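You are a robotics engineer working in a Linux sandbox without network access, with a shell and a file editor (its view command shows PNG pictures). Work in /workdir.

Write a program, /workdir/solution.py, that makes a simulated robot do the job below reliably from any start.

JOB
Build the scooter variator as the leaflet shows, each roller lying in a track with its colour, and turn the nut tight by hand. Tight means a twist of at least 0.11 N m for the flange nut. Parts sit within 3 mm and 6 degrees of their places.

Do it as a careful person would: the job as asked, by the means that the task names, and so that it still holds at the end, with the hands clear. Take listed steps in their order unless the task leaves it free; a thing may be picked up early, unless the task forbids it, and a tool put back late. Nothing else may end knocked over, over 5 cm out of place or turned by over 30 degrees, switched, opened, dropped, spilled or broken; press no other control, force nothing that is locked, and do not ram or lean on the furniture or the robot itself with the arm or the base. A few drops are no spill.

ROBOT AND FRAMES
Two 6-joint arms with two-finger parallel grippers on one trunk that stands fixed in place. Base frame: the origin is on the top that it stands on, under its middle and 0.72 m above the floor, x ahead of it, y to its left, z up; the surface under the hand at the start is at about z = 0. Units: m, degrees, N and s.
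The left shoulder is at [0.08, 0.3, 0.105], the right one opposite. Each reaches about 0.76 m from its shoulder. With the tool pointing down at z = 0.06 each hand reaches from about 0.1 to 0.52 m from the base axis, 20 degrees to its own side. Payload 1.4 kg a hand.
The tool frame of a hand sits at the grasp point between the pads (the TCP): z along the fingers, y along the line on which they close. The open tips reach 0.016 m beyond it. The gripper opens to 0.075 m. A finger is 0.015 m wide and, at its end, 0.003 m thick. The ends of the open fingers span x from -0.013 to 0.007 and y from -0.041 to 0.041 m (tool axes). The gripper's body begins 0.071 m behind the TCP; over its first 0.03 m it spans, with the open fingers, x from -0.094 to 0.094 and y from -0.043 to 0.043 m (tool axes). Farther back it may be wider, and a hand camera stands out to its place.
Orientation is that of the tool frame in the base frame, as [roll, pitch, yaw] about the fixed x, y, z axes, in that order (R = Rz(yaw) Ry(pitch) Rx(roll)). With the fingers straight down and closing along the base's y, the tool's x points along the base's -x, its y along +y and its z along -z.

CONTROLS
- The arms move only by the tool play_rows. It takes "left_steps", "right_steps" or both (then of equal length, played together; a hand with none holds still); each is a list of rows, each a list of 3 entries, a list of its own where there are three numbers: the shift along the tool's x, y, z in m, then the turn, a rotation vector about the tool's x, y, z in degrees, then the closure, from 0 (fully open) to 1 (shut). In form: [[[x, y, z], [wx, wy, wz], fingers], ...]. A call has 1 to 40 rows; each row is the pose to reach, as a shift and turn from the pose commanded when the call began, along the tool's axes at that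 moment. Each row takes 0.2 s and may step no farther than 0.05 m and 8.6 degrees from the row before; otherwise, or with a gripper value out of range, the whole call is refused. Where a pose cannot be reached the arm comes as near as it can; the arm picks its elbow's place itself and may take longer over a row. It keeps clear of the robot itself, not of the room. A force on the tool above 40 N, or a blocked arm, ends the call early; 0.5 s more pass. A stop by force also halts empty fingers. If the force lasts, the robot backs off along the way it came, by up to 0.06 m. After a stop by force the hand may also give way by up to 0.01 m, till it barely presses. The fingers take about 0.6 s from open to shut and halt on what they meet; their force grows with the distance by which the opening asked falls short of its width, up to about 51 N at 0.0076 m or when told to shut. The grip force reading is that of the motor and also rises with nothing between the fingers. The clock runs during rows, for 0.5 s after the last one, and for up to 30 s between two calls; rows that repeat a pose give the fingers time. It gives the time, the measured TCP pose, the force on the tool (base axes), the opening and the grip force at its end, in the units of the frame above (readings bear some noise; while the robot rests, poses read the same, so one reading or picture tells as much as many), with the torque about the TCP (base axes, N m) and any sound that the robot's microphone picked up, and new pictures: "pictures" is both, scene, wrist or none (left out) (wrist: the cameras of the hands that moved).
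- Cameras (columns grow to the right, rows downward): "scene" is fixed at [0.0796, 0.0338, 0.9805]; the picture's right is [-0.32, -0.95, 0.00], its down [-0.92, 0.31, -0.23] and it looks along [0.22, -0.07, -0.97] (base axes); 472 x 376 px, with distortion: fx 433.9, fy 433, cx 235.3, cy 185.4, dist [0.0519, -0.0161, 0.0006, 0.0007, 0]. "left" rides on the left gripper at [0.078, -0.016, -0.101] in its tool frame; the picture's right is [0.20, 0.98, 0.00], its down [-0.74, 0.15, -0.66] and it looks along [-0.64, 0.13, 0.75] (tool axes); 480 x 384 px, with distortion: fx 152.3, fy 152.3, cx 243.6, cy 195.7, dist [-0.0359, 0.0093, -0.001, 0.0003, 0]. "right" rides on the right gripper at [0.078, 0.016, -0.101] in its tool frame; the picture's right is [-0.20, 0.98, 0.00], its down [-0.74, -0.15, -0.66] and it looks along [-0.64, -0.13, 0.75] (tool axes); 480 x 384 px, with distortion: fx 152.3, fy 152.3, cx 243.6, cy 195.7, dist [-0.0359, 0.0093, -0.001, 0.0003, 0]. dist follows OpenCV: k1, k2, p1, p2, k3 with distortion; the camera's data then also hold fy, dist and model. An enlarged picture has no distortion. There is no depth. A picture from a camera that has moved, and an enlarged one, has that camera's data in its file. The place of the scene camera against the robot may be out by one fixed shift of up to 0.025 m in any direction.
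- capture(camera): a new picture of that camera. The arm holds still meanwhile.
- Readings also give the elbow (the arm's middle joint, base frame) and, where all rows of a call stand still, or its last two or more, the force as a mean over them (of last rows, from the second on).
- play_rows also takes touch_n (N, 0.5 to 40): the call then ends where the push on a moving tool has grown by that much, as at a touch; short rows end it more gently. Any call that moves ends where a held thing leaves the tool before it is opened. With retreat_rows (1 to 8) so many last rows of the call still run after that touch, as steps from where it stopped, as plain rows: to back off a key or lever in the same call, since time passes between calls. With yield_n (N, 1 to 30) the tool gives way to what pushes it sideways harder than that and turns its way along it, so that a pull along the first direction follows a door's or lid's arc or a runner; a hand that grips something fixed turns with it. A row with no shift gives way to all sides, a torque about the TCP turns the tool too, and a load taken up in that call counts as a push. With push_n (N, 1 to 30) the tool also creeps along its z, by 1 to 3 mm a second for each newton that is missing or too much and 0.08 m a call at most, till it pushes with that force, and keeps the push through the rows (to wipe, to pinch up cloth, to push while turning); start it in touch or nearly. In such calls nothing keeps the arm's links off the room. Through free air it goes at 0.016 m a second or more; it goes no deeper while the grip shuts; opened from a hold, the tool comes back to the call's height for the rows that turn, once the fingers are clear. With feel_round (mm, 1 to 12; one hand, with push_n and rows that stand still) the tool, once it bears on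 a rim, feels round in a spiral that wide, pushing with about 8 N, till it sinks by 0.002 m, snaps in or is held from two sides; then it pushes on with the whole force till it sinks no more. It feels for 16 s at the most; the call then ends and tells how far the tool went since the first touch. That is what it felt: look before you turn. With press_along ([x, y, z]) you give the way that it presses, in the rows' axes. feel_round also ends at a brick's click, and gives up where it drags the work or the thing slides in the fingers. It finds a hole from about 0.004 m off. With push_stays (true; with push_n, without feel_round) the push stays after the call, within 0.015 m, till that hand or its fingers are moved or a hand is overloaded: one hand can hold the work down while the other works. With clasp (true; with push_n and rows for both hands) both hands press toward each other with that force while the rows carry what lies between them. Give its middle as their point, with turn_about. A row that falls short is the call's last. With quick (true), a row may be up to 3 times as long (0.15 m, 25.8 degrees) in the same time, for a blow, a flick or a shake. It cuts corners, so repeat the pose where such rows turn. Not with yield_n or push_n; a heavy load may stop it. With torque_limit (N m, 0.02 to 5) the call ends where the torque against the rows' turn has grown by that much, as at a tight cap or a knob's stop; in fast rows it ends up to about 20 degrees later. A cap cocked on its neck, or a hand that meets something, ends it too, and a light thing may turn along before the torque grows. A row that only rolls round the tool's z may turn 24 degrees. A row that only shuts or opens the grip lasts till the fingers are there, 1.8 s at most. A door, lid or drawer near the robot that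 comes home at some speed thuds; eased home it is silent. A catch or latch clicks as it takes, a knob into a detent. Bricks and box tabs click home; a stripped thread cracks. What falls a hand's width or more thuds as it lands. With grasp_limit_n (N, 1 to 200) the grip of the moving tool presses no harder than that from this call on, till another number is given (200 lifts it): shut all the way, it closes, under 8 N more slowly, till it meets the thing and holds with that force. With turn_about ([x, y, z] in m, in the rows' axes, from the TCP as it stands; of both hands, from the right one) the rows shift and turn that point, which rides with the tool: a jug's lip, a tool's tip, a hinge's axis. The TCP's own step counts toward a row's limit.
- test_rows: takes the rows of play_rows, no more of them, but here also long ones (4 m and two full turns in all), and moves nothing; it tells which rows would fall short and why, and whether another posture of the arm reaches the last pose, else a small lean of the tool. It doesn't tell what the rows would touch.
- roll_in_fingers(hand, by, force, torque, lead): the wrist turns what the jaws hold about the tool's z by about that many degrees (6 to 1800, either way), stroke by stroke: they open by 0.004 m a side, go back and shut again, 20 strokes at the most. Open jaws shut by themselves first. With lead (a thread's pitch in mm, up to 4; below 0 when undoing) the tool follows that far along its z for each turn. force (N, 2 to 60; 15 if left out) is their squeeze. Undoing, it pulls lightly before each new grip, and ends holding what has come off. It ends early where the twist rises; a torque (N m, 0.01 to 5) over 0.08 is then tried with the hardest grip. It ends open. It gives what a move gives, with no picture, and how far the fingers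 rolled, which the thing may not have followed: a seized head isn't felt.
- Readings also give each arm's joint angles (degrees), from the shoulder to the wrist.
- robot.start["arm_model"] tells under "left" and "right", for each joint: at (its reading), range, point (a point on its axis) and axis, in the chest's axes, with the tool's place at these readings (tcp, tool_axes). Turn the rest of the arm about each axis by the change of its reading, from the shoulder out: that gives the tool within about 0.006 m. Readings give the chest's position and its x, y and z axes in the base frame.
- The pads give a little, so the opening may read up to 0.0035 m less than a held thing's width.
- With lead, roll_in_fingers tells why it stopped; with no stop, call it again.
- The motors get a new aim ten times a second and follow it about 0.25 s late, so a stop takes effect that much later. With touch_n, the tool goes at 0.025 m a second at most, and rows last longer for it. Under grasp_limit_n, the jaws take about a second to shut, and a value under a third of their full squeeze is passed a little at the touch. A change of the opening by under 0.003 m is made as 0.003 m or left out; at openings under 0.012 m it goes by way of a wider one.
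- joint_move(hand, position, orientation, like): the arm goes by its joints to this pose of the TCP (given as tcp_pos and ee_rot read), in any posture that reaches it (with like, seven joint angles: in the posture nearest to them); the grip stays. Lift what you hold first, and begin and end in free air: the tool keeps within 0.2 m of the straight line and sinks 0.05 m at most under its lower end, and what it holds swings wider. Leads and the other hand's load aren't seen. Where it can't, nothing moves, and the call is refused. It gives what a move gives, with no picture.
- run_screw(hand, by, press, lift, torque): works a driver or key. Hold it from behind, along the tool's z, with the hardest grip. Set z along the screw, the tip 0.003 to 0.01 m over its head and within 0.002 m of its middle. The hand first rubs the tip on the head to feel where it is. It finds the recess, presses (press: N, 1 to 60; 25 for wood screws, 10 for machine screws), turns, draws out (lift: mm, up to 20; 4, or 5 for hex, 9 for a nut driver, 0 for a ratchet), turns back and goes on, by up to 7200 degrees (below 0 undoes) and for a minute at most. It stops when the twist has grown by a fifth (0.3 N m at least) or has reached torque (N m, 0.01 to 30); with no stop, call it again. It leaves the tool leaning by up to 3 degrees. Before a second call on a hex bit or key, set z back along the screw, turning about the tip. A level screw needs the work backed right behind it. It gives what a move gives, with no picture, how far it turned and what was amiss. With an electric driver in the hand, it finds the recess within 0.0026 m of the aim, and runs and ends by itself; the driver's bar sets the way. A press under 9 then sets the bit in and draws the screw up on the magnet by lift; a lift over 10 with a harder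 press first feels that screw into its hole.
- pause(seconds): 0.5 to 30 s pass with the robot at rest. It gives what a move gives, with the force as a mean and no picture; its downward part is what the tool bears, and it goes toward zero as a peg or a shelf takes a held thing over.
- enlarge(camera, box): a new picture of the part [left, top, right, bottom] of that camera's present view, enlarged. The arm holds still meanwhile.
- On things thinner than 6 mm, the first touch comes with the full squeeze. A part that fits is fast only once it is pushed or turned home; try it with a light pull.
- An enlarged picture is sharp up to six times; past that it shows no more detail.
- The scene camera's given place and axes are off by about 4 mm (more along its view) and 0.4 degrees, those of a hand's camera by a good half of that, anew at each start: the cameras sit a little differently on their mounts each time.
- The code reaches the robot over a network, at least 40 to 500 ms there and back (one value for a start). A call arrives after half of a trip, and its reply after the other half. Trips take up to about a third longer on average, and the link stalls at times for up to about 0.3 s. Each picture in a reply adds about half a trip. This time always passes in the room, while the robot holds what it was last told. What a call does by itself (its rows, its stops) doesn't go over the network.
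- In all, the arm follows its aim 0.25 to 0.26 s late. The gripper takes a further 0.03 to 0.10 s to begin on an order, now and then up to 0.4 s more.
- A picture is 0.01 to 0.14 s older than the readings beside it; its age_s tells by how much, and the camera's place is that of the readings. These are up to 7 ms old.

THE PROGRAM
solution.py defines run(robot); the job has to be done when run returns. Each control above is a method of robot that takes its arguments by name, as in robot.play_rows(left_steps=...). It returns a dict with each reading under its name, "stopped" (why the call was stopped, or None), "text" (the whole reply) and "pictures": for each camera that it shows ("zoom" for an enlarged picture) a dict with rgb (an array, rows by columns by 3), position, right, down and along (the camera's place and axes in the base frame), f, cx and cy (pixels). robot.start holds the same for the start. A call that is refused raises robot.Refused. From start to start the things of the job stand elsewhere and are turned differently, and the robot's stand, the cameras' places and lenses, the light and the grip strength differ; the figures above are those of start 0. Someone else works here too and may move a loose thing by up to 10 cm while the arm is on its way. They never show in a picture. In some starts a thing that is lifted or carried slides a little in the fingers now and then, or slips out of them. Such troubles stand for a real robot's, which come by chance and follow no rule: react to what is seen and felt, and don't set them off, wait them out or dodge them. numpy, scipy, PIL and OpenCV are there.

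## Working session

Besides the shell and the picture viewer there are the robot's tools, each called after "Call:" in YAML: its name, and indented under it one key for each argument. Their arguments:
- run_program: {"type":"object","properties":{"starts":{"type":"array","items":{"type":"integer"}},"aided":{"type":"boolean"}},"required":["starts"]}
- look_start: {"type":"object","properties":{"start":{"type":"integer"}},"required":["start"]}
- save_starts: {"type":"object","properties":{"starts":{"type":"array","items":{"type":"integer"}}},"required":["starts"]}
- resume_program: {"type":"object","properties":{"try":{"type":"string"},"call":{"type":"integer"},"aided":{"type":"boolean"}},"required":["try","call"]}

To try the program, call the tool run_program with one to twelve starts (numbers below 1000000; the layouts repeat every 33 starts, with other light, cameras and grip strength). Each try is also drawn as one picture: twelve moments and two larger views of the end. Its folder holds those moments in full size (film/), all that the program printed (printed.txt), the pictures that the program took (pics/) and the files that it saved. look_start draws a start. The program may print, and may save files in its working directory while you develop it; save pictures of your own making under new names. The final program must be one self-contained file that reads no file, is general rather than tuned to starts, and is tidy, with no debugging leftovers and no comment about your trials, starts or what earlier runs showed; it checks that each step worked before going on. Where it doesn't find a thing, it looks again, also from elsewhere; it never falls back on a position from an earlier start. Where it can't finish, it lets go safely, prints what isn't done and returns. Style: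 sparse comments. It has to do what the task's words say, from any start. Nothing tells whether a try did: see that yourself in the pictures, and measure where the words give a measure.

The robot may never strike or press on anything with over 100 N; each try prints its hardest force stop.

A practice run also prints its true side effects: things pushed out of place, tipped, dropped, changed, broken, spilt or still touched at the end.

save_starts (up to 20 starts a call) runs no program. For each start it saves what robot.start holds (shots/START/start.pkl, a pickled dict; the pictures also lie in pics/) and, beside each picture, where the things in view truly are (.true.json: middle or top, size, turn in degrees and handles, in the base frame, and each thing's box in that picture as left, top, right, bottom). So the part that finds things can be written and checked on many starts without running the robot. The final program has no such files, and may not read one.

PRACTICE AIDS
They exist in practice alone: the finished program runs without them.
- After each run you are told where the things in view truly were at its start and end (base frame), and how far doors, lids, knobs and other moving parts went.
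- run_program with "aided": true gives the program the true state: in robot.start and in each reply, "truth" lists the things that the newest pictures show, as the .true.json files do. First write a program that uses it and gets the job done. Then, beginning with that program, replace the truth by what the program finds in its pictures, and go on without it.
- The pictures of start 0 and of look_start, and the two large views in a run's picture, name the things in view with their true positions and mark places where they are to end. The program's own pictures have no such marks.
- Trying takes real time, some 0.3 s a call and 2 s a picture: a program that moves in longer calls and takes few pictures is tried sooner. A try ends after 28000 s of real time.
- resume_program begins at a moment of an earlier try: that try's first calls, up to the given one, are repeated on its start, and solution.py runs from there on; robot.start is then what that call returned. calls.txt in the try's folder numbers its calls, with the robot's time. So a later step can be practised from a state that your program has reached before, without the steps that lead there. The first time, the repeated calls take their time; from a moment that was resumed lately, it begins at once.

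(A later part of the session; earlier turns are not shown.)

```bash
cd /workdir && grep -v "^fit " runs/078_start608/log.txt | awk '/seated ramp|lowered ramp/{p=1} p' | grep -E "SETBACK|seated|rummage|plan|table|NOT HOME|lowered|entered|BLOCKED|moved|pick|ident" | head -90 | cut -c1-150; grep -h "seated ramp" runs/078_*/log.txt
```

```text
lowered ramp plate 0.1 [0.5  0.19 2.94] [ 0.06 -0.13 19.87]
plan slide piece 1.4 left lean 0.0 tilt 0.0
table slide piece 0.88/78 0.88/66
   moved [-0.3  -0.55 -0.    0.   -0.    0.08] contrast 1.00 tilt 0.0 [179.07  97.74   8.5 ]
table slide piece 0.89/79 0.89/67
   moved [ 0.04  0.13 -0.    0.   -0.   -0.22] contrast 1.00 tilt 0.0 [178.98  97.65   8.5 ]
pick slide piece left short 0.3 [-0.37 -0.71 -0.27  0.18 -0.39 -0.04]
entered slide piece 0.1 [-0.88 -0.36 -6.6 ] [-0.5  -0.92 -5.93]
lowered slide piece 7.0 [-0.34  0.39 -4.01] [-0.28  0.23 14.07]
BLOCKED slide piece 0
entered slide piece 0.1 [-0.02  0.41 -6.59] [ 0.26  0.07 -5.83]
lowered slide piece 5.9 [-0.46  0.15 -2.94] [-0.44 -0.22 23.53]
BLOCKED slide piece 0
entered slide piece -0.4 [-0.09  0.46 -6.13] [ 0.6   0.78 -6.31]
lowered slide piece 3.1 [ 1.8  -0.92 -0.09] [ 0.85 -0.57 31.2 ]
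seated slide piece 0.26 27 [-2.7  -0.4  -5.23 -0.75  1.53  0.03] [-39.8    0.4   52.47] tilt 1.7
seated slide piece 0.54 81 [-0.01  1.76  3.58  0.73  1.52  2.11] [-42.49  -1.76  61.28] tilt 1.7
seated slide piece 0.3 51 [-1.74 -0.58 10.28 -7.98 -0.82  5.53] [-40.76   0.58  67.98] tilt 8.0
seated slide piece 0.33 40 [-0.1   1.7   3.35  5.72 -0.69 -4.33] [-42.4   -1.7   61.05] tilt 5.8
SETBACK the slide piece doesn't show in its seat call 516 tip [277.58 243.54 161.06] fixture [285.31 202.45]
seated slide piece 0.29 50 [  1.25   2.02  23.28 -10.55  -2.57 -11.91] [20.12 38.9  80.98] tilt 10.8
seated slide piece 0.68 105 [-0.04  3.61  5.41  7.78  0.42  0.32] [-42.46  -3.61  63.11] tilt 7.8
NOT HOME
seated slide piece 0.24 21 [-1.59 -0.64 -5.96 -1.88 18.68  1.74] [ 19.9  -35.75  51.74] tilt 18.8
seated slide piece 0.26 25 [ 0.17  1.3  -3.37  2.61 -0.39  0.08] [20.21 37.61 54.33] tilt 2.6
seated slide piece 0.43 58 [ 2.75  5.36 19.11 -3.48  2.25 -2.06] [-45.25  -5.36  76.81] tilt 4.1
seated slide piece 0.36 28 [ 1.51  0.15 -6.7  -6.82 -1.88  0.6 ] [ 22.13 -38.04  51.  ] tilt 7.1
seated slide piece 0.27 41 [ 0.79  0.48  7.46  3.76 -6.24 -2.28] [21.23 37.73 65.16] tilt 7.3
seated slide piece 0.18 17 [-1.05 -1.46 -4.45 -6.18  4.57 -8.04] [-41.45   1.46  53.25] tilt 7.7
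seated slide piece 0.31 39 [-2.28 -0.59 -6.19 -0.16 -0.22  4.27] [ 19.59 -35.13  51.51] tilt 0.3
plan slide piece 2.0 left lean 8.0 tilt 8.0
table slide piece 0.59/20
   moved [ -32.14  -13.09  -52.66  116.93 -118.66    1.1 ] contrast 0.75 tilt 170.0 [276.64 204.79   0.9 ]
SETBACK the slide piece is out of reach call 547 tip [243.04 202.72 110.34] fixture [285.18 202.6 ]
seated slide piece 0.2 32 [ 0.76  1.77  2.89  3.   -2.17  3.29] [20.09 38.35 60.59] tilt 3.7
seated slide piece 0.67 112 [-0.    2.04  5.24 -1.05  0.16  0.5 ] [-42.5   -2.04  62.94] tilt 1.1
NOT HOME
seated slide piece 0.27 26 [-0.92 -0.18 -3.72 -1.25 11.81  4.11] [ 20.63 -36.1   53.98] tilt 11.9
seated slide piece 0.31 29 [ 0.02  0.95 -3.92  1.71  0.64  0.27] [20.44 37.3  53.78] tilt 1.8
seated slide piece 0.32 57 [ 1.01  0.6  10.45  1.91  0.58 -0.27] [-43.51  -0.6   68.15] tilt 2.0
seated slide piece 0.38 30 [ 1.33  0.32 -6.45 -6.07 -1.51  0.92] [ 22.19 -37.79  51.25] tilt 6.3
seated slide piece 0.25 21 [-1.39  1.04 -5.02 -0.69  8.51  7.72] [19.65 36.12 52.68] tilt 8.5
seated slide piece 0.3 43 [  2.08   1.12   2.26   1.91 -11.98   2.6 ] [-44.58  -1.12  59.96] tilt 12.1
seated slide piece 0.28 34 [-2.35 -0.63 -5.9   0.05 -0.04  4.3 ] [ 19.53 -35.09  51.8 ] tilt 0.1
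plan slide piece 3.2 left lean 1.0 tilt 1.0
table slide piece 0.55/12
   moved [ -14.43   -9.32  -48.27  126.43  -11.54 -118.94] contrast 0.85 tilt 93.0 [265.54 211.46  14.66]
SETBACK the slide piece is out of reach call 578 tip [243.02 198.84 110.25] fixture [285.24 202.7 ]
seated slide piece 0.29 51 [  1.58   1.98  22.53  -9.39  -2.36 -11.75] [20.32 39.16 80.23] tilt 9.7
seated slide piece 0.67 104 [-0.02  3.69  5.44  7.95  0.2   0.35] [-42.48  -3.69  63.14] tilt 7.9
NOT HOME
seated slide piece 0.28 25 [-1.52 -0.89 -5.98 -2.81 18.63  0.23] [ 19.72 -35.93  51.72] tilt 18.8
seated slide piece 0.28 28 [ 0.25  1.28 -3.24  2.48 -0.83  0.03] [20.27 37.67 54.46] tilt 2.6
seated slide piece 0.41 56 [ 2.6   5.2  18.05 -3.05  1.91 -1.92] [-45.1   -5.2   75.75] tilt 3.6
seated slide piece 0.38 31 [ 1.5   0.31 -5.85 -5.53 -2.34  0.58] [ 22.27 -37.95  51.85] tilt 6.0
seated slide piece 0.2 21 [-0.16 -0.09 -0.77  0.96  0.2   3.57] [21.24 36.62 56.93] tilt 1.0
seated slide piece 0.38 45 [ -2.18  -1.37   1.41 -15.43  -2.51  -0.61] [-40.32   1.37  59.11] tilt 15.6
seated slide piece 0.26 14 [-0.73  0.2  -8.24 -0.1  -4.96 -2.26] [ 21.06 -36.07  49.46] tilt 5.0
plan slide piece 5.6 left lean 13.0 tilt 8.0
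table slide piece
SETBACK the slide piece is not where it was call 609 tip [239.81 203.01 110.68] fixture [285.09 202.8 ]
seated slide piece 0.3 52 [  1.1   -0.01  18.17  -4.62  -2.34 -11.01] [21.81 37.75 75.87] tilt 5.2
seated slide piece 0.7 107 [0.04 2.87 4.93 2.71 0.1  0.42] [-42.54  -2.87  62.63] tilt 2.7
NOT HOME
seated slide piece 0.29 27 [-0.99 -1.18 -5.28 -4.04 15.45  1.49] [ 19.73 -36.54  52.42] tilt 16.0
seated slide piece 0.26 24 [ 0.48  1.48 -4.17  4.12 -1.18  1.4 ] [20.21 37.96 53.53] tilt 4.3
seated slide piece 0.28 51 [ 1.96  4.23 10.52  0.23 -0.41 -0.17] [-44.46  -4.23  68.22] tilt 0.5
seated slide piece 0.38 29 [ 0.99  0.26 -6.96 -6.87 -0.3   1.6 ] [ 21.97 -37.54  50.74] tilt 6.9
seated slide piece 0.24 25 [-0.93  0.48 -1.32  2.36  2.88  4.31] [20.37 36.24 56.38] tilt 3.7
seated slide piece 0.41 55 [ -2.04  -1.87   2.25 -19.33  -4.66  -4.01] [-40.46   1.87  59.95] tilt 19.9
seated slide piece 0.28 15 [-1.31 -0.8  -9.05 -3.1  -3.89 -0.33] [ 19.9  -36.07  48.65] tilt 5.0
plan slide piece 6.1 left lean 40.0 tilt 3.0
table slide piece 0.61/16
   moved [ -5.11   7.36 -62.19   7.09  -1.09 -92.07] contrast 0.83 tilt 8.0 [248.69 189.89   9.11]
SETBACK the slide piece is out of reach call 640 tip [226.11 200.51 106.71] fixture [285.04 202.83]
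seated slide piece 0.31 54 [  1.41   1.96  22.72  -9.73  -2.69 -11.77] [20.26 39.   80.42] tilt 10.1
seated slide piece 0.7 111 [ 0.5   2.11  5.07 -0.85 -1.43 -0.07] [-43.    -2.11  62.77] tilt 1.7
NOT HOME
seated slide piece 0.29 27 [-1.12 -1.04 -5.45 -3.41 16.11  0.61] [ 19.79 -36.35  52.25] tilt 16.5
seated slide piece 0.23 35 [  1.     1.67   4.39  -0.14 -16.54   3.73] [20.31 38.51 62.09] tilt 16.5
seated slide piece 0.3 51 [ 1.07  3.4   3.83  3.18 -1.9   1.8 ] [-43.57  -3.4   61.53] tilt 3.7
seated slide piece 0.39 31 [ 1.33  0.45 -5.84 -5.03 -1.76  0.74] [ 22.3  -37.73  51.86] tilt 5.3
seated slide piece 0.25 28 [-0.56 -0.12 -0.01  2.14 -3.46  1.32] [21.08 36.26 57.69] tilt 4.1
seated slide piece 0.44 59 [ -2.    -1.76   2.61 -19.56  -5.18  -3.59] [-40.5    1.76  60.31] tilt 20.2
seated slide piece 0.3 24 [-0.22 -0.52 -8.68 -0.83 -7.04  2.61] [ 20.69 -36.87  49.02] tilt 7.1
plan slide piece 5.9 left lean 39.0 tilt 2.0
table slide piece
SETBACK the slide piece is not where it was call 671 tip [227.25 199.94 106.61] fixture [285.09 202.87]
seated slide piece 0.31 55 [  1.51   2.2   22.78  -9.16  -2.21 -11.52] [20.1  39.22 80.48] tilt 9.4
seated slide piece 0.69 107 [ 0.1   3.62  5.58  8.05 -0.04  0.25] [-42.6   -3.62  63.28] tilt 8.0
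seated ramp plate 0.83 362 [-0.04  0.01 -0.06 -0.27  0.2   5.39] [-0.03 -0.03 61.94] tilt 0.3
seated ramp plate 0.92 402 [-0.19 -0.12 -0.45 -0.21 -0.06  5.5 ] [ 0.01 -0.23 61.55] tilt 0.2
seated ramp plate 0.93 410 [ 0.08 -0.3  -0.63 -0.35 -0.14  5.49] [ 0.3  -0.08 61.37] tilt 0.4
seated ramp plate 0.88 353 [ 0.06 -0.03 -0.46 -0.11  0.21 -2.93] [ 0.05  0.04 61.54] tilt 0.2
seated ramp plate 0.94 424 [ 0.33 -0.14 -0.53 -0.36 -0.28 -2.98] [ 0.29  0.21 61.47] tilt 0.5
seated ramp plate 0.9 396 [ 0.04 -0.02 -0.38  0.06 -0.17 -2.9 ] [ 0.04  0.02 61.62] tilt 0.2
seated ramp plate 0.9 393 [ 0.24  0.14 -0.31 -0.08  0.04 -3.01] [-0.    0.27 61.69] tilt 0.1
seated ramp plate 0.88 348 [-0.03 -0.09 -0.36 -0.25  0.14 -0.04] [ 0.07 -0.07 61.64] tilt 0.3
seated ramp plate 0.94 423 [ 0.14 -0.29 -0.58 -0.42 -0.29 -0.09] [ 0.32 -0.03 61.42] tilt 0.5
seated ramp plate 0.85 371 [ 0.1   0.11 -0.15 -0.09 -0.12  5.36] [-0.04  0.14 61.85] tilt 0.2
seated ramp plate 0.84 368 [ 0.13  0.36 -0.27 -0.16  0.06  5.34] [-0.25  0.3  61.73] tilt 0.2
seated ramp plate 0.84 364 [-0.1   0.16 -0.21 -0.1   0.23  5.38] [-0.19 -0.01 61.79] tilt 0.2
seated ramp plate 0.85 334 [ 0.13  0.01 -0.22 -0.14 -0.1  -1.95] [ 0.06  0.12 61.78] tilt 0.2
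seated ramp plate 0.88 390 [ 0.25 -0.18 -0.36 -0.18 -0.21 -1.88] [ 0.28  0.13 61.64] tilt 0.3
seated ramp plate 0.9 401 [-0.1  -0.14 -0.63 -0.1   0.41 -1.94] [ 0.07 -0.16 61.37] tilt 0.4
seated ramp plate 0.92 409 [ 0.29  0.09 -0.46  0.13 -0.14 -1.82] [ 0.06  0.3  61.54] tilt 0.2
seated ramp plate 0.85 332 [-0.11  0.03 -0.38  0.06 -0.23  0.3 ] [-0.08 -0.08 61.62] tilt 0.2
seated ramp plate 0.89 390 [ 0.06  0.02 -0.39  0.04 -0.02  5.46] [ 0.01  0.06 61.61] tilt 0.0
seated ramp plate 0.78 337 [ 0.32  0.43 -0.69  0.61  0.11  5.87] [-0.21  0.5  61.31] tilt 0.6
seated ramp plate 0.92 394 [ 0.26  0.11 -0.42 -0.12  0.18  5.41] [ 0.04  0.28 61.58] tilt 0.2
seated ramp plate 0.88 352 [-0.12  0.1  -0.21 -0.   -0.08 -2.92] [-0.15 -0.05 61.79] tilt 0.1
seated ramp plate 0.91 406 [ 0.69  0.11 -0.66 -0.17  0.15 -3.  ] [ 0.25  0.65 61.34] tilt 0.2
seated ramp plate 0.93 410 [ 0.19  0.07 -0.52 -0.29 -0.02 -3.07] [ 0.03  0.2  61.48] tilt 0.3
seated ramp plate 0.86 366 [-0.07  0.21 -0.15 -0.05 -0.03 -3.01] [-0.22  0.05 61.85] tilt 0.1
seated ramp plate 0.87 345 [-0.07  0.14 -0.29 -0.16 -0.11  0.82] [-0.16  0.01 61.71] tilt 0.2
```

```bash
cd /workdir && ls && wc -l src/* && cat src/60_handle.py
```

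```text
dev
exp
mk.sh
mkr.sh
old
pics
runs
shots
solution.py
src
start0
view
   102 src/00_head.py
    81 src/10_shape.py
    20 src/12_solid.py
   165 src/15_models.py
   183 src/20_vision.py
   115 src/25_kinds.py
    99 src/30_kinematics.py
    72 src/33_eye.py
   153 src/35_arm.py
   163 src/40_room.py
   367 src/50_survey.py
   202 src/60_handle.py
   351 src/70_job.py
  2073 total


# ---------------------------------------------------------------- handling

LIFT, BACK = 0.012, 0.025
PLAY = 0.011
PINCH = shift(*TIP - 0.004 * Z)


class Way:
    """Which arm takes which part and how; with a stop, the part is put down there and not fitted."""

    def __init__(self, cost, arm, part, width, hold, stop=None):
        self.cost, self.arm, self.part, self.width, self.hold, self.stop = cost, arm, part, width, hold, stop


def hover(tool):
    return shift(z=LIFT) @ tool @ shift(z=-BACK)


def cheapest(ways):
    return min(ways, key=lambda way: way.cost)


class Handler(Survey):
    """Takes parts up, keeps track of how they sit in the fingers and lets them go."""

    def in_fixture(self, part):
        return norm((part.middle() - self.fixture()[:3, 3])[:2]) < 0.06

    def over_base(self, part):
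        return np.abs(apply(inverse(self.fixture()), part.middle())[:2]).max() < 0.08

    def table_costs(self, arm, tools, width, part):
        openings = [width + PLAY] + [width] * int(self.in_fixture(part))
        return np.max([self.room.costs(arm, tools, opening, LIFT, BACK, part) for opening in openings], 0)

    def sight_part(self, arm, part):
        """Looks at a loose part from close by and corrects its pose. Tells whether it lies as was thought."""
        kind, spot = part.kind, part.middle()
        picture, reach = arm.zoom(spot, kind.radius + 0.02), 0.008 + kind.radius / 2
        near = shift(*spot) @ turn(Z, [0] if kind.axis[2] else [-8, 0, 8]) @ shift(*-spot) @ part.pose
        lies = self.lying_at(arm, spot, kind, [0, GROOVE] if kind in ROLLERS else [0])
        fits = []
        for groups, free, credit in ([near], False, 1), (lies, False, 0.85), ([near] + lies, True, 0.7):
            if not free or all(fit.share < 0.72 for _, fit in fits):
                fit = arm.locate(picture, kind.shape, groups, reach, free=free)
                # The sleeve mirrors the table, so that its sides may not show.
                least = 0.4 if kind is SLEEVE and credit == 1 else 0.55
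                if fit and fit.share > least and shows_colour(picture, kind, fit.pose):
                    fits.append((credit * fit.merit, fit))
        dbg('table', kind.name, *['%.2f/%d' % (f.share, m) for m, f in fits])
        if not fits:
            self.room.loose.remove(part)
            self.absent.append(part)
            raise Setback(f"the {kind.name} is not where it was")
        fit = max(fits, key=lambda f: f[0])[1]
        dbg('   moved', mmdeg(between(part.pose, fit.place)), 'contrast %.2f' % picture.contrast(kind.shape, fit.pose), 'tilt', kind.tilt(fit.place).round(), apply(fit.place, kind.middle) * 1e3)
        step, part.pose = between(part.pose, fit.place), fit.place
        self.room.strips = [strip for strip in self.room.strips if strip.distance(part.middle()) > 0]
        return norm(step[3:]) < 25 * DEG

    def pick(self, way):
        """Lifts the part; gives False if it turns out to call for another grasp."""
        arm, part, hold, kind = way.arm, way.part, way.hold, way.part.kind
        arm.grip(way.width + PLAY)
        self.travel(arm, arm.linkage().joints(hover(part.pose @ hold)))
        for _ in range(2):
            if not self.sight_part(arm, part):
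                return False
            tool = part.pose @ hold
            if np.isinf(self.table_costs(arm, tool[None], way.width, part)[0]):
                return False
            above = shift(z=part.heights().max() + 0.005 - apply(tool, TIP)[2]) @ tool
            arm.glide(above)
        arm.settle(above, TIP, 1 * MM)
        short = arm.lower(tool, TIP, 4 * MM)
        dbg('pick', kind.name, arm.name, 'short %.1f' % (short * 1e3), mmdeg(between(tool, arm.tool())))
        if short > 3 * MM:
            raise Setback(f"the fingers don't get down to the {kind.name}")
        if short < -1.5 * MM:
            arm.settle(tool, TIP, 1.5 * MM)
        arm.width = way.width
        arm.grip(way.width - 0.009)
        arm.play([arm.aim] * 2)
        if abs(arm.opening - way.width + 0.001) > 0.003:
            dbg('opening', arm.opening)
            raise Setback(f"the fingers missed the {kind.name}")
        self.room.loose.remove(part)
        arm.grasped = inverse(hold @ motion(between(tool, arm.tool()) * [1, 0, 1, 0, 1, 0]))
        arm.load, arm.depth_bias = Part(kind, arm.grasped), None
        self.sight_load(arm)
        on_shaft = norm((part.middle() - self.fixture()[:3, 3])[:2]) < 0.008
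        tool = shift(z=on_shaft * max(0, SHAFT_TOP - part.heights().min())) @ tool
        arm.glide(shift(z=LIFT) @ tool, hover(tool))
        self.sight_load(arm)
        return True

    def fit_load(self, arm, covariance):
        """The fit of the held part in a new picture; None where the fixture hides too much of it."""
        kind, tool = arm.load.kind, inverse(arm.linkage().mount)
        picture = arm.zoom(apply(arm.tool() @ arm.load.pose, kind.middle), kind.radius + 0.008)
        blockers, expected = arm.blockers()[:1], tool @ arm.load.pose
        whole = len(picture.outline(kind.shape, expected, blockers)[0])
        blockers.append((FIXTURE, inverse(arm.camera()) @ self.fixture(), 1 * MM))
        if len(picture.outline(kind.shape, expected, blockers)[0]) < 0.7 * whole:
            dbg('load hidden')
            return None
        starts = tool @ PINCH @ turn(Y, np.arange(-24, 25, 6)) @ inverse(PINCH) @ arm.load.pose
        starts = [expected] + [T for _, T, _ in search(picture, kind.shape, starts, 0.008, blockers)[:2]]
        fits = [Fit([picture], kind.shape, T, expected, covariance, blockers, 8) for T in starts]
        fit = max(fits, key=lambda f: f.merit + 5 * (f is fits[0]))
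        if fit.share < 0.45:
            raise Setback(f"the {kind.name} can't be made out in the fingers")
        return fit

    def sight_load(self, arm):
        """Measures how the part sits in the fingers, and whether it has slid since it was first seen there."""
        kind, mount = arm.load.kind, arm.linkage().mount
        carry = adjoint(inverse(arm.grasped) @ PINCH)
        spin = spread(0, [0, 0, 4 * (kind in (SLEEVE, PLATE, SPACER))])
        tight = carry @ spread([1, 0.2, 0.8], [0.3, 1.5, 0.3]) @ carry.T + spin
        slack = carry @ spread([4, 0.2, 4], [0.3, 12, 0.3]) @ carry.T + spin
        fit = self.fit_load(arm, slack)
        if fit is None:
            return
        dbg('load', kind.name, round(fit.share, 2), fit.count, 'raw', mmdeg(between(PINCH, mount @ fit.pose @ inverse(arm.grasped) @ PINCH)), 'w %.1f' % (arm.opening * 1e3))
        prior = inverse(mount) @ arm.grasped
        sight = unit(apply(prior, kind.middle))
        if arm.depth_bias is None:
            held = fit.fused(prior, tight, kind.radius)
            if fit.share > 0.7:
                arm.grasped = mount @ held
                arm.depth_bias = np.clip(apply(fit.pose - held, kind.middle) @ sight, -2.5 * MM, 2.5 * MM)
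        else:
            fit.pose = shift(*-arm.depth_bias * sight) @ fit.pose
            held = fit.fused(prior, slack, kind.radius)
            if norm(np.cross(apply(held - prior, kind.shape.points), sight)).mean() > 1 * MM:
                dbg('SLID', kind.name, mmdeg(between(PINCH, mount @ held @ inverse(arm.grasped) @ PINCH)))
                arm.grasped = mount @ held
            else:
                held = fit.fused(prior, tight, kind.radius)
        arm.load.pose = mount @ held

    def release(self, arm, rise):
        tool = arm.tool()
        arm.glide(tool)
        arm.load = None
        arm.grip(arm.width + 0.005)
        arm.glide(shift(z=rise) @ tool)

    def free_spots(self, part):
        """Places of bare table, well clear of everything, the nearest to the part's way first."""
        size = 2 * int((part.kind.radius + 0.012) / CELL) + 1
        wide = cv2.erode(self.bare.astype(np.uint8), cv2.getStructuringElement(cv2.MORPH_ELLIPSE, (size, size)))
        spots = GRID[::15, ::15][wide[::15, ::15] > 0]
        solids = self.room.robot(parked=True) + self.room.things(skip=part)
        gaps = np.min([solid.distance(spots) for solid in solids], 0)
        spots = spots[(gaps > part.kind.radius + 0.025) & (spots[:, 0] > 0.1)] * [1, 1, 0]
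        way = norm(spots - part.middle()) + 1.2 * norm(spots - self.fixture()[:3, 3])
        return spots[np.argsort(way)][:60:3]

    def stops(self, arm, part, width, holds, costs):
        """Ways to put a part down as nearly upright as one of these grasps allows."""
        kind, spots = part.kind, self.free_spots(part)
        turned = DOWN @ turn(Y, PITCHES)[:, None] @ inverse(holds)
        costs = costs + kind.tilt(turned) / 4
        ways = []
        for i, j in enumerate(costs.argmin(1)):
            if len(spots) and costs[i, j] < costs.min() + 5:
                places = flat(pose(at=spots)[:, None] @ spins(30) @ kind.standing(turned[i, j]))
                totals = costs[i, j] + self.table_costs(arm, places @ holds[j], width, part)
                totals += 3 * norm(places[:, :3, 3] - part.middle())
                ways += [Way(cost, arm, part, width, holds[j], place) for cost, place in zip(totals, places)]
        return [way for way in ways if np.isfinite(way.cost)]

    def set_down(self, arm, place):
        kind, tool = arm.load.kind, place @ inverse(arm.load.pose)
        self.travel(arm, arm.linkage().joints(hover(tool)))
        with suppress(Setback):
            self.sight_load(arm)
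        tool = shift(z=-Part(kind, tool @ arm.load.pose).heights().min()) @ tool
        arm.glide(shift(z=0.008) @ tool)
        if arm.lower(shift(z=-0.005) @ tool, TIP, lag=9 * MM) > 9 * MM:
            raise Setback(f"the {kind.name} doesn't get down to the table")
        spot = apply(arm.tool() @ arm.load.pose, kind.middle)
        self.release(arm, LIFT + BACK)
        part = self.identify(arm, arm.zoom(spot, kind.radius + 0.025), spot, [kind], [0])
        if part is None:
            raise Setback(f"the {kind.name} did not stay where it was put")
        self.room.loose.append(part)

    def let_go(self, arm):
        """Puts down whatever the hand holds, and opens it."""
        if arm.load:
            part = Part(arm.load.kind, arm.tool() @ arm.load.pose)
            ways = self.stops(arm, part, arm.width, inverse(arm.load.pose)[None], 0)
            if not ways:
                raise Setback(f"there is no place to put the {part.kind.name} down")
            self.set_down(arm, cheapest(ways).stop)
        elif OPEN * (1 - arm.closure) < arm.width:
            arm.grip(max(arm.opening, arm.width) + 0.006)
```

```bash
cd /workdir && cat src/70_job.py
```

```text
# ---------------------------------------------------------------- the job

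NUT_HOME = 82 * MM


class Builder(Handler):
    def next_kind(self):
        built = [part.kind for part in self.room.built]
        return next((kind for kind, count in STOCK.items() if built.count(kind) < count), None)

    def vacant(self, kind, seats):
        alike = ROLLERS if kind in ROLLERS else [kind]
        taken = [part.pose[:3, 3] for part in self.room.built if part.kind in alike]
        return flat([seat for seat in seats if all(norm(seat[:3, 3] - place) > 0.012 for place in taken)])

    def seats(self, kind):
        if kind not in ROLLERS:
            return self.vacant(kind, SEATS[kind])
        reddest = TRACK_SEATS[np.argsort(-self.dots)]
        return self.vacant(kind, reddest[:3] if kind is RED else reddest[3:])

    def seat_costs(self, arm, kind, holds):
        """The free seats in all their symmetries, and the cost of each with each grasp."""
        seats = flat(self.seats(kind)[:, None] @ kind.symmetries)
        tools = shift(z=kind.drop) @ self.fixture() @ seats[:, None] @ holds
        costs = self.room.costs(arm, tools, kind.grips[0].width + 0.005, kind.rise)
        if kind in (RED, GREEN, PIECE):
            sight = apply(inverse(self.fixture()) @ tools, np.linspace(TIP, arm.mount[:3, 3], 30)[:16])
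            costs += 1.5 * (upright(0, 95, 6).distance(sight).min(-1) < 0.008)
        return seats, costs

    def direct(self, part, onward):
        """The best way straight to a seat; onward gives each arm's costs at the seat by grasp."""
        grip = part.kind.grips[0]
        tools = part.pose @ grip.holds
        costs = np.array([onward[arm] + self.table_costs(arm, tools, grip.width, part) for arm in self.arms])
        side, hold = np.unravel_index(costs.argmin(), costs.shape)
        return Way(costs.min(), self.arms[side], part, grip.width, grip.holds[hold])

    def relay(self, part, onward):
        """The best way to a stop on the table, where the part lies better for taking it anew."""
        kind, ways, later = part.kind, [], {}
        for arm in self.arms:
            for grip in kind.grips:
                costs = self.table_costs(arm, part.pose @ grip.holds, grip.width, part)
                if np.isfinite(costs).any():
                    ways += self.stops(arm, part, grip.width, grip.holds, costs)
        best = Way(np.inf, None, part, 0, None)
        self.room.loose.remove(part)
        for way in sorted(ways, key=lambda way: way.cost):
            if way.cost + 1.5 > best.cost:
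                break
            if kind.tilt(way.stop) < 45:
                yaw = 15 * round(heading(way.stop[:3, 1]) / 15 - 6) * (not kind.axis[2])
                key = (*apply(way.stop, kind.middle)[:2].round(3), yaw)
                if key not in later:
                    later[key] = self.direct(Part(kind, shift(*key[:2]) @ turn(Z, yaw) @ kind.lies[0][0]), onward).cost
                way.cost += later[key]
            best = cheapest([best, way])
        self.room.loose.append(part)
        return best

    def plan(self, kind):
        parts = [part for part in self.room.loose if part.kind is kind]
        if not parts:
            self.absent = []
            raise Setback(f"no {kind.name} is to be seen")
        parts = list(filter(self.in_fixture, parts)) or parts
        onward = {arm: self.seat_costs(arm, kind, kind.grips[0].holds)[1].min(0) for arm in self.arms}
        way = cheapest(self.direct(part, onward) for part in parts)
        for part in parts:
            if way.cost > 7 and way.stop is None:
                way = cheapest([way, self.relay(part, onward)])
        if np.isinf(way.cost):
            for part in parts:
                self.forget(part)
            raise Setback(f"the {kind.name} is out of reach")
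        dbg('plan', kind.name, '%.1f' % way.cost, way.arm.name, 'lean', lean(way.part.pose @ way.hold).round(), 'tilt', kind.tilt(way.part.pose).round(), *(['RELAY', way.stop[:2, 3], kind.tilt(way.stop).round(), lean(way.stop @ way.hold).round()] if way.stop is not None else []))
        return way

    def look_at_fixture(self, arm):
        fixture = self.sight_fixture(arm, arm.zoom(apply(self.fixture(), 0.055 * Z), 0.08))
        if fixture is None:
            raise Setback("the fixture can't be made out")
        return fixture

    def line_up(self, arm, seat, bias):
        """Brings the held part just over its seat, bias off along the view. Gives the tool's pose in the seat."""
        kind = arm.load.kind
        for attempt in range(4):
            self.sight_load(arm)
            goal, held = self.look_at_fixture(arm) @ seat, arm.load.pose
            goal = goal @ turn(kind.axis, between(goal, arm.tool() @ held)[3:] @ kind.axis / DEG)
            tool = shift(*bias * unit((goal - arm.camera())[:3, 3] * [1, 1, 0])) @ goal @ inverse(held)
            foot, above = held[:3, 3], shift(z=kind.mouth + 0.003) @ tool
            miss = arm.miss(above, foot)[0]
            dbg('aim', kind.name, miss * 1e3, between(above, arm.tool())[3:] / DEG, arm.q.round())
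            if attempt and norm(miss[:2]) < 0.7 * MM and norm(between(above, arm.tool())[3:]) < 1.5 * DEG:
                break
            arm.glide(above)
            arm.settle(above, foot, 0.4 * MM)
        if norm(arm.miss(above, foot)[0][:2]) > 1.5 * MM:
            raise Setback(f"the {kind.name} doesn't line up with its seat")
        return tool

    def insert(self, arm):
        """Brings the held part into a seat and gives that seat."""
        kind = arm.load.kind
        seats, costs = self.seat_costs(arm, kind, inverse(arm.load.pose)[None])
        if np.isinf(costs.min()):
            raise Setback(f"the {kind.name} can't reach its seat as it is held")
        seat = seats[costs.argmin()]
        over = shift(z=kind.drop + kind.rise)
        self.travel(arm, arm.linkage().joints(over @ self.fixture() @ seat @ inverse(arm.load.pose)))
        for bias, lag in (0, 18), (0, 24), (1.2, 30), (-1.2, 30), (2.4, 30), (-2.4, 30):
            tool = self.line_up(arm, seat, bias * MM)
            foot = arm.load.pose[:3, 3]
            short = arm.lower(shift(z=max(kind.drop, kind.mouth - 0.006)) @ tool, foot)
            dbg('entered', kind.name, '%.1f' % (short * 1e3), *[m * 1e3 for m in arm.miss(tool, foot)])
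            if short < 4 * MM:
                short = arm.press(shift(z=kind.drop or -0.003) @ tool, foot, lag * MM)
                dbg('lowered', kind.name, '%.1f' % (short * 1e3), *[m * 1e3 for m in arm.miss(tool, foot)])
                if short < (2 if kind.drop else 5.5) * MM:
                    return min(self.seats(kind), key=lambda plain: norm((plain - seat)[:3, 3]))
            dbg('BLOCKED', kind.name, bias)
            arm.glide(over @ tool)
        raise Setback(f"the {kind.name} doesn't go into its seat")

    def sight_seated(self, arm, kind, seat):
        """The fixture's pose as the camera shows it, and the pose in it of the part at its seat or over it."""
        fixture = self.look_at_fixture(arm)
        seen = inverse(arm.camera()) @ fixture
        blockers = arm.blockers() + [(FIXTURE, seen, 0.3 * MM)] + self.built_blockers(seen, but=NUT)
        picture = arm.zoom(apply(fixture @ seat, kind.middle * (0.8 if kind is NUT else 2)), kind.radius + 0.012)
        if kind in ROLLERS:
            starts, doubt = seat @ pose(at=[(x * MM, 0, 0) for x in (-2, 0, 2)]), spread([2, 0.7, 0.5], 3)
        else:
            heights = pose(at=np.arange(-9 if kind is NUT else -3, 16, 1.5)[:, None] * MM * Z)
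            starts = flat(heights[:, None] @ seat @ (kind.lies[0] if kind in (PLATE, NUT) else pose()))
            doubt = spread([0.4, 0.4, 2.5], [2, 2, 6])
        found = search(picture, kind.shape, seen @ starts, 0.001, blockers)[:3]
        fits = [Fit([picture], kind.shape, T, T, doubt, blockers) for _, _, T in found]
        fit = max(fits, key=lambda f: f.merit, default=None)
        if fit: dbg('seated', kind.name, round(fit.share, 2), fit.count, mmdeg(between(seat, inverse(seen) @ fit.pose)), (inverse(seen) @ fit.pose)[:3, 3] * 1e3, 'tilt %.1f' % kind.tilt(inverse(seen) @ fit.pose))
        # The bare shaft has some of the sleeve's edges.
        if not (fit and fit.share > (0.68 if kind is SLEEVE else 0.55) and shows_colour(picture, kind, fit.pose)):
            raise Setback(f"the {kind.name} doesn't show in its seat")
        return fixture, inverse(seen) @ fit.pose

    def overlook(self, count):
        """Gives the active hand's camera, then brings one after another to a new view of the fixture."""
        middle = apply(self.fixture(), 0.055 * Z)
        taken = [self.active.camera()[:3, 3]]
        if norm((apply(self.active.tool(), TIP) - middle)[:2]) < 0.06:
            yield self.active
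        for _ in range(count):
            views = [(eye, q) for eye in self.arms for q in self.viewpoints(eye, middle, [0.2, 0.24], -0.45)]
            if not views:
                return
            places = np.array([(eye.linkage().tool(q) @ eye.mount)[:3, 3] for eye, q in views])
            novelty = norm(places[:, None] - taken).min(1).clip(0, 0.15)
            best = (novelty - np.abs(norm((places - middle)[:, :2]) - 0.1)).argmax()
            taken.append(places[best])
            if self.reached(*views[best]):
                yield self.active

    def inspect(self, kind, seats):
        """Notes a part that shows at one of these seats: as built if some view has it home, else as loose."""
        astray = []
        for eye in self.overlook(3):
            for seat in seats:
                with suppress(Setback):
                    fixture, T = self.sight_seated(eye, kind, seat)
                    off = T[:3, 3] - seat[:3, 3]
                    own = norm(self.seats(kind)[:, :3, 3] - seat[:3, 3]).min() < 1 * MM
                    down = off[2] < (4 if kind is NUT else 2.2) * MM
                    # The slide pieces only go in where the plate's notches are centred on the fins.
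                    square = kind is not PLATE or abs(wrap(heading(T[:3, 0]) - FINS[0], 120)) < 1.4
                    if own and down and square and norm(off[:2]) < 4 * MM and kind.tilt(T) < 6:
                        self.room.built.append(Part(kind, seat))
                        return True
                    dbg('NOT HOME')
                    astray.append(Part(kind, fixture @ T))
        self.room.loose += astray[:1]
        return bool(astray)

    def rummage(self, kind):
        """Notes a part that has fallen onto the work or the base plate, if several views agree on how it lies."""
        views = []
        for eye in self.overlook(4):
            with suppress(Setback):
                fixture = self.look_at_fixture(eye)
                picture = eye.zoom(apply(fixture, 0.04 * Z), 0.1)
                views.append(View(picture, inverse(eye.camera()) @ fixture, eye.blockers()))
        if len(views) < 2:
            return
        top = PLATE_TOP if any(part.kind is PLATE for part in self.room.built) else RIB_TOP
        spots, steps, found = lattice(2, 0.034), lattice(8, 0.002), []
        spots[:, 2] = np.where(norm(spots) < 0.06, top, BASE_TOP)
        solids = self.room.things(loose=False)
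        for T in flat(pose(at=spots)[:, None] @ np.concatenate(kind.lies)):
            scores = sum(view.support(kind.shape, T, steps) for view in views)
            T = shift(*steps[scores.argmax()]) @ T
            points = apply(self.fixture() @ T, kind.shape.points)
            if min(solid.distance(points).min() for solid in solids) > -0.004:
                found.append((scores.max(), T))
        blockers = [(FIXTURE, pose(), -1 * MM)] + self.built_blockers(pose())
        found.sort(key=lambda f: -f[0])
        fits = [Fit(views, kind.shape, T, T, spread(3, 10), blockers) for _, T in found[:12]]
        fit = max(fits, key=lambda fit: fit.merit, default=None)
        dbg('rummage', '%.2f' % fit.share, fit.count, apply(self.fixture() @ fit.pose, kind.middle) * 1e3, kind.tilt(fit.pose))
        if fit and fit.share > 0.47:
            self.room.loose.append(Part(kind, self.fixture() @ fit.pose))

    def install(self, kind):
        """Takes a part one step on: to its seat, or to where it can be taken better."""
        way = self.plan(kind)
        if not self.pick(way):
            return
        checkpoint(self)
        if way.stop is not None:
            return self.set_down(way.arm, way.stop)
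        seat = self.insert(way.arm)
        self.release(way.arm, min(kind.rise, 0.03))
        if not self.inspect(kind, [seat]):
            raise Setback(f"the {kind.name} doesn't show in its seat")

    def choose_stroke(self, height, yaw):
        """The arm, its grasp with the nut at yaw 0, and the yaws at which a stroke begins and ends."""
        options, holds = [], NUT.grips[0].holds[::6]
        for sweep in 120, 60:
            yaws = yaw + np.arange(0, 360, 60)[:, None] - np.arange(-5, sweep + 6, (sweep + 10) / 4)
            tools = self.fixture() @ shift(z=height) @ turn(Z, yaws)[:, :, None] @ holds
            for arm in self.arms:
                costs = self.room.costs(arm, tools, 0.03, 0.015, skip=self.room.built[-1]) + lean(tools) / 25
                costs = costs.max(1) + 120 / sweep
                i, j = np.unravel_index(costs.argmin(), costs.shape)
                options.append((costs.min(), arm, holds[j], yaw + 60 * i, yaw + 60 * i - sweep))
        best = min(options, key=lambda option: option[0])
        dbg('stroke', [round(o[0], 1) for o in options], best[1].name, lean(best[2]), best[3:])
        if np.isinf(best[0]):
            raise Trouble("no arm has room to turn the nut")
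        return best[1:]

    def sight_nut(self, arm):
        fixture, T = self.sight_seated(arm, NUT, SEATS[NUT][0])
        return fixture, T[2, 3], heading(T[:3, 0])

    def tighten(self):
        fixture, height, yaw = self.sight_nut(self.active)
        arm, hold, begin, end = self.choose_stroke(height, yaw)

        def postures(yaws, lift=0.0):
            return arm.linkage().joints(fixture @ shift(z=height + lift) @ turn(Z, yaws) @ hold)

        arm.grip(0.03)
        self.travel(arm, postures(begin, 0.015))
        at, snug = begin, False
        for _ in range(60):
            fixture, height, yaw = self.sight_nut(arm)
            if snug and height < NUT_HOME:
                return arm.glide(shift(z=0.015) @ arm.tool())
            yaw = begin + wrap(yaw - begin, 60)
            if leeway(postures(yaw)) < 0:
                yaw -= 60
            arm.play(postures(np.linspace(at, yaw, 9)[1:], 1 * MM))
            arm.settle(arm.linkage().tool(postures(yaw)), TIP, 0.8 * MM)
            arm.grip(0.006)
            reply = arm.play(postures(np.linspace(yaw, end, 31)[1:], -3 * MM), torque_limit=0.25)
            at = yaw + wrap(heading((inverse(fixture) @ arm.tool() @ inverse(hold))[:3, 0]) - yaw + 60) - 60
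            dbg('stroke', arm.opening, arm.twist, at, end)
            if reply["stopped"]:
                for extra in np.arange(2, 25, 1.5):
                    arm.play([postures(at - extra)] * 2)
                    dbg('twist', extra, arm.twist, arm.q[5], arm.aim[5] - arm.q[5])
                    snug = arm.twist > 0.35
                    if snug:
                        break
            arm.glide(shift(z=1 * MM) @ arm.tool())
            arm.grip(0.03)
        raise Trouble("the nut doesn't get tight")

    def recover(self):
        """Empties the hands and finds out anew where everything is."""
        self.room.failures.append(self.goal)
        for arm in self.arms:
            self.let_go(arm)
        if self.next_kind() is None:
            self.room.built.pop()
        kind = self.next_kind()
        self.room.loose = [part for part in self.room.loose if not self.over_base(part)]
        self.look_over()
        if kind in self.missing():
            self.inspect(kind, self.vacant(kind, TRACK_SEATS if kind in ROLLERS else SEATS[kind]))
        if self.next_kind() in self.missing():
            self.rummage(self.next_kind())
        if self.next_kind() in self.missing():
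            self.look_further()
        elif self.room.built and self.room.built[-1].kind is PLATE and not any(map(self.in_fixture, self.room.loose)):
            self.room.built.pop()
            self.inspect(PLATE, SEATS[PLATE])

    def build(self):
        unsure, setbacks = False, 0
        for _ in range(120):
            try:
                if unsure:
                    self.recover()
                unsure, kind = False, self.next_kind()
                checkpoint(self)
                if kind is None:
                    return self.tighten()
                self.install(kind)
            except Setback as setback:
                print("Setback:", setback)
                dbg('SETBACK', setback, 'call', NCALL[0], 'tip', apply(self.active.tool(), TIP) * 1e3, 'fixture', self.fixture()[:2, 3] * 1e3)
                unsure, setbacks = True, setbacks + 1
                if setbacks > 25:
                    raise
        raise Trouble("the parts keep lying wrong")

    def undone(self):
        built = [part.kind for part in self.room.built]
        left = {kind.name: count - built.count(kind) for kind, count in STOCK.items()}
        return [f"fit {count} x {name}" for name, count in left.items() if count] + ["tighten the nut"]

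    def withdraw(self):
        """Leaves the hands empty and clear of the work."""
        for step in self.let_go, self.let_go, self.let_go, self.park:
            for arm in self.arms:
                try:
                    step(arm)
                except (Trouble, arm.robot.Refused) as trouble:
                    print("Setback:", trouble)
                    self.room.failures.append(self.goal)


def run(robot):
    builder = Builder(robot)
    try:
        builder.begin()
        dbg('dots', builder.dots, [k.name for k in builder.missing()])
        builder.build()
        print("The variator is built and its nut is tight.")
    except (Trouble, robot.Refused) as trouble:
        print(f"Stopped: {trouble}. Not done:", ", ".join(builder.undone()))
    finally:
        builder.withdraw()
    dbg('DONE')
```

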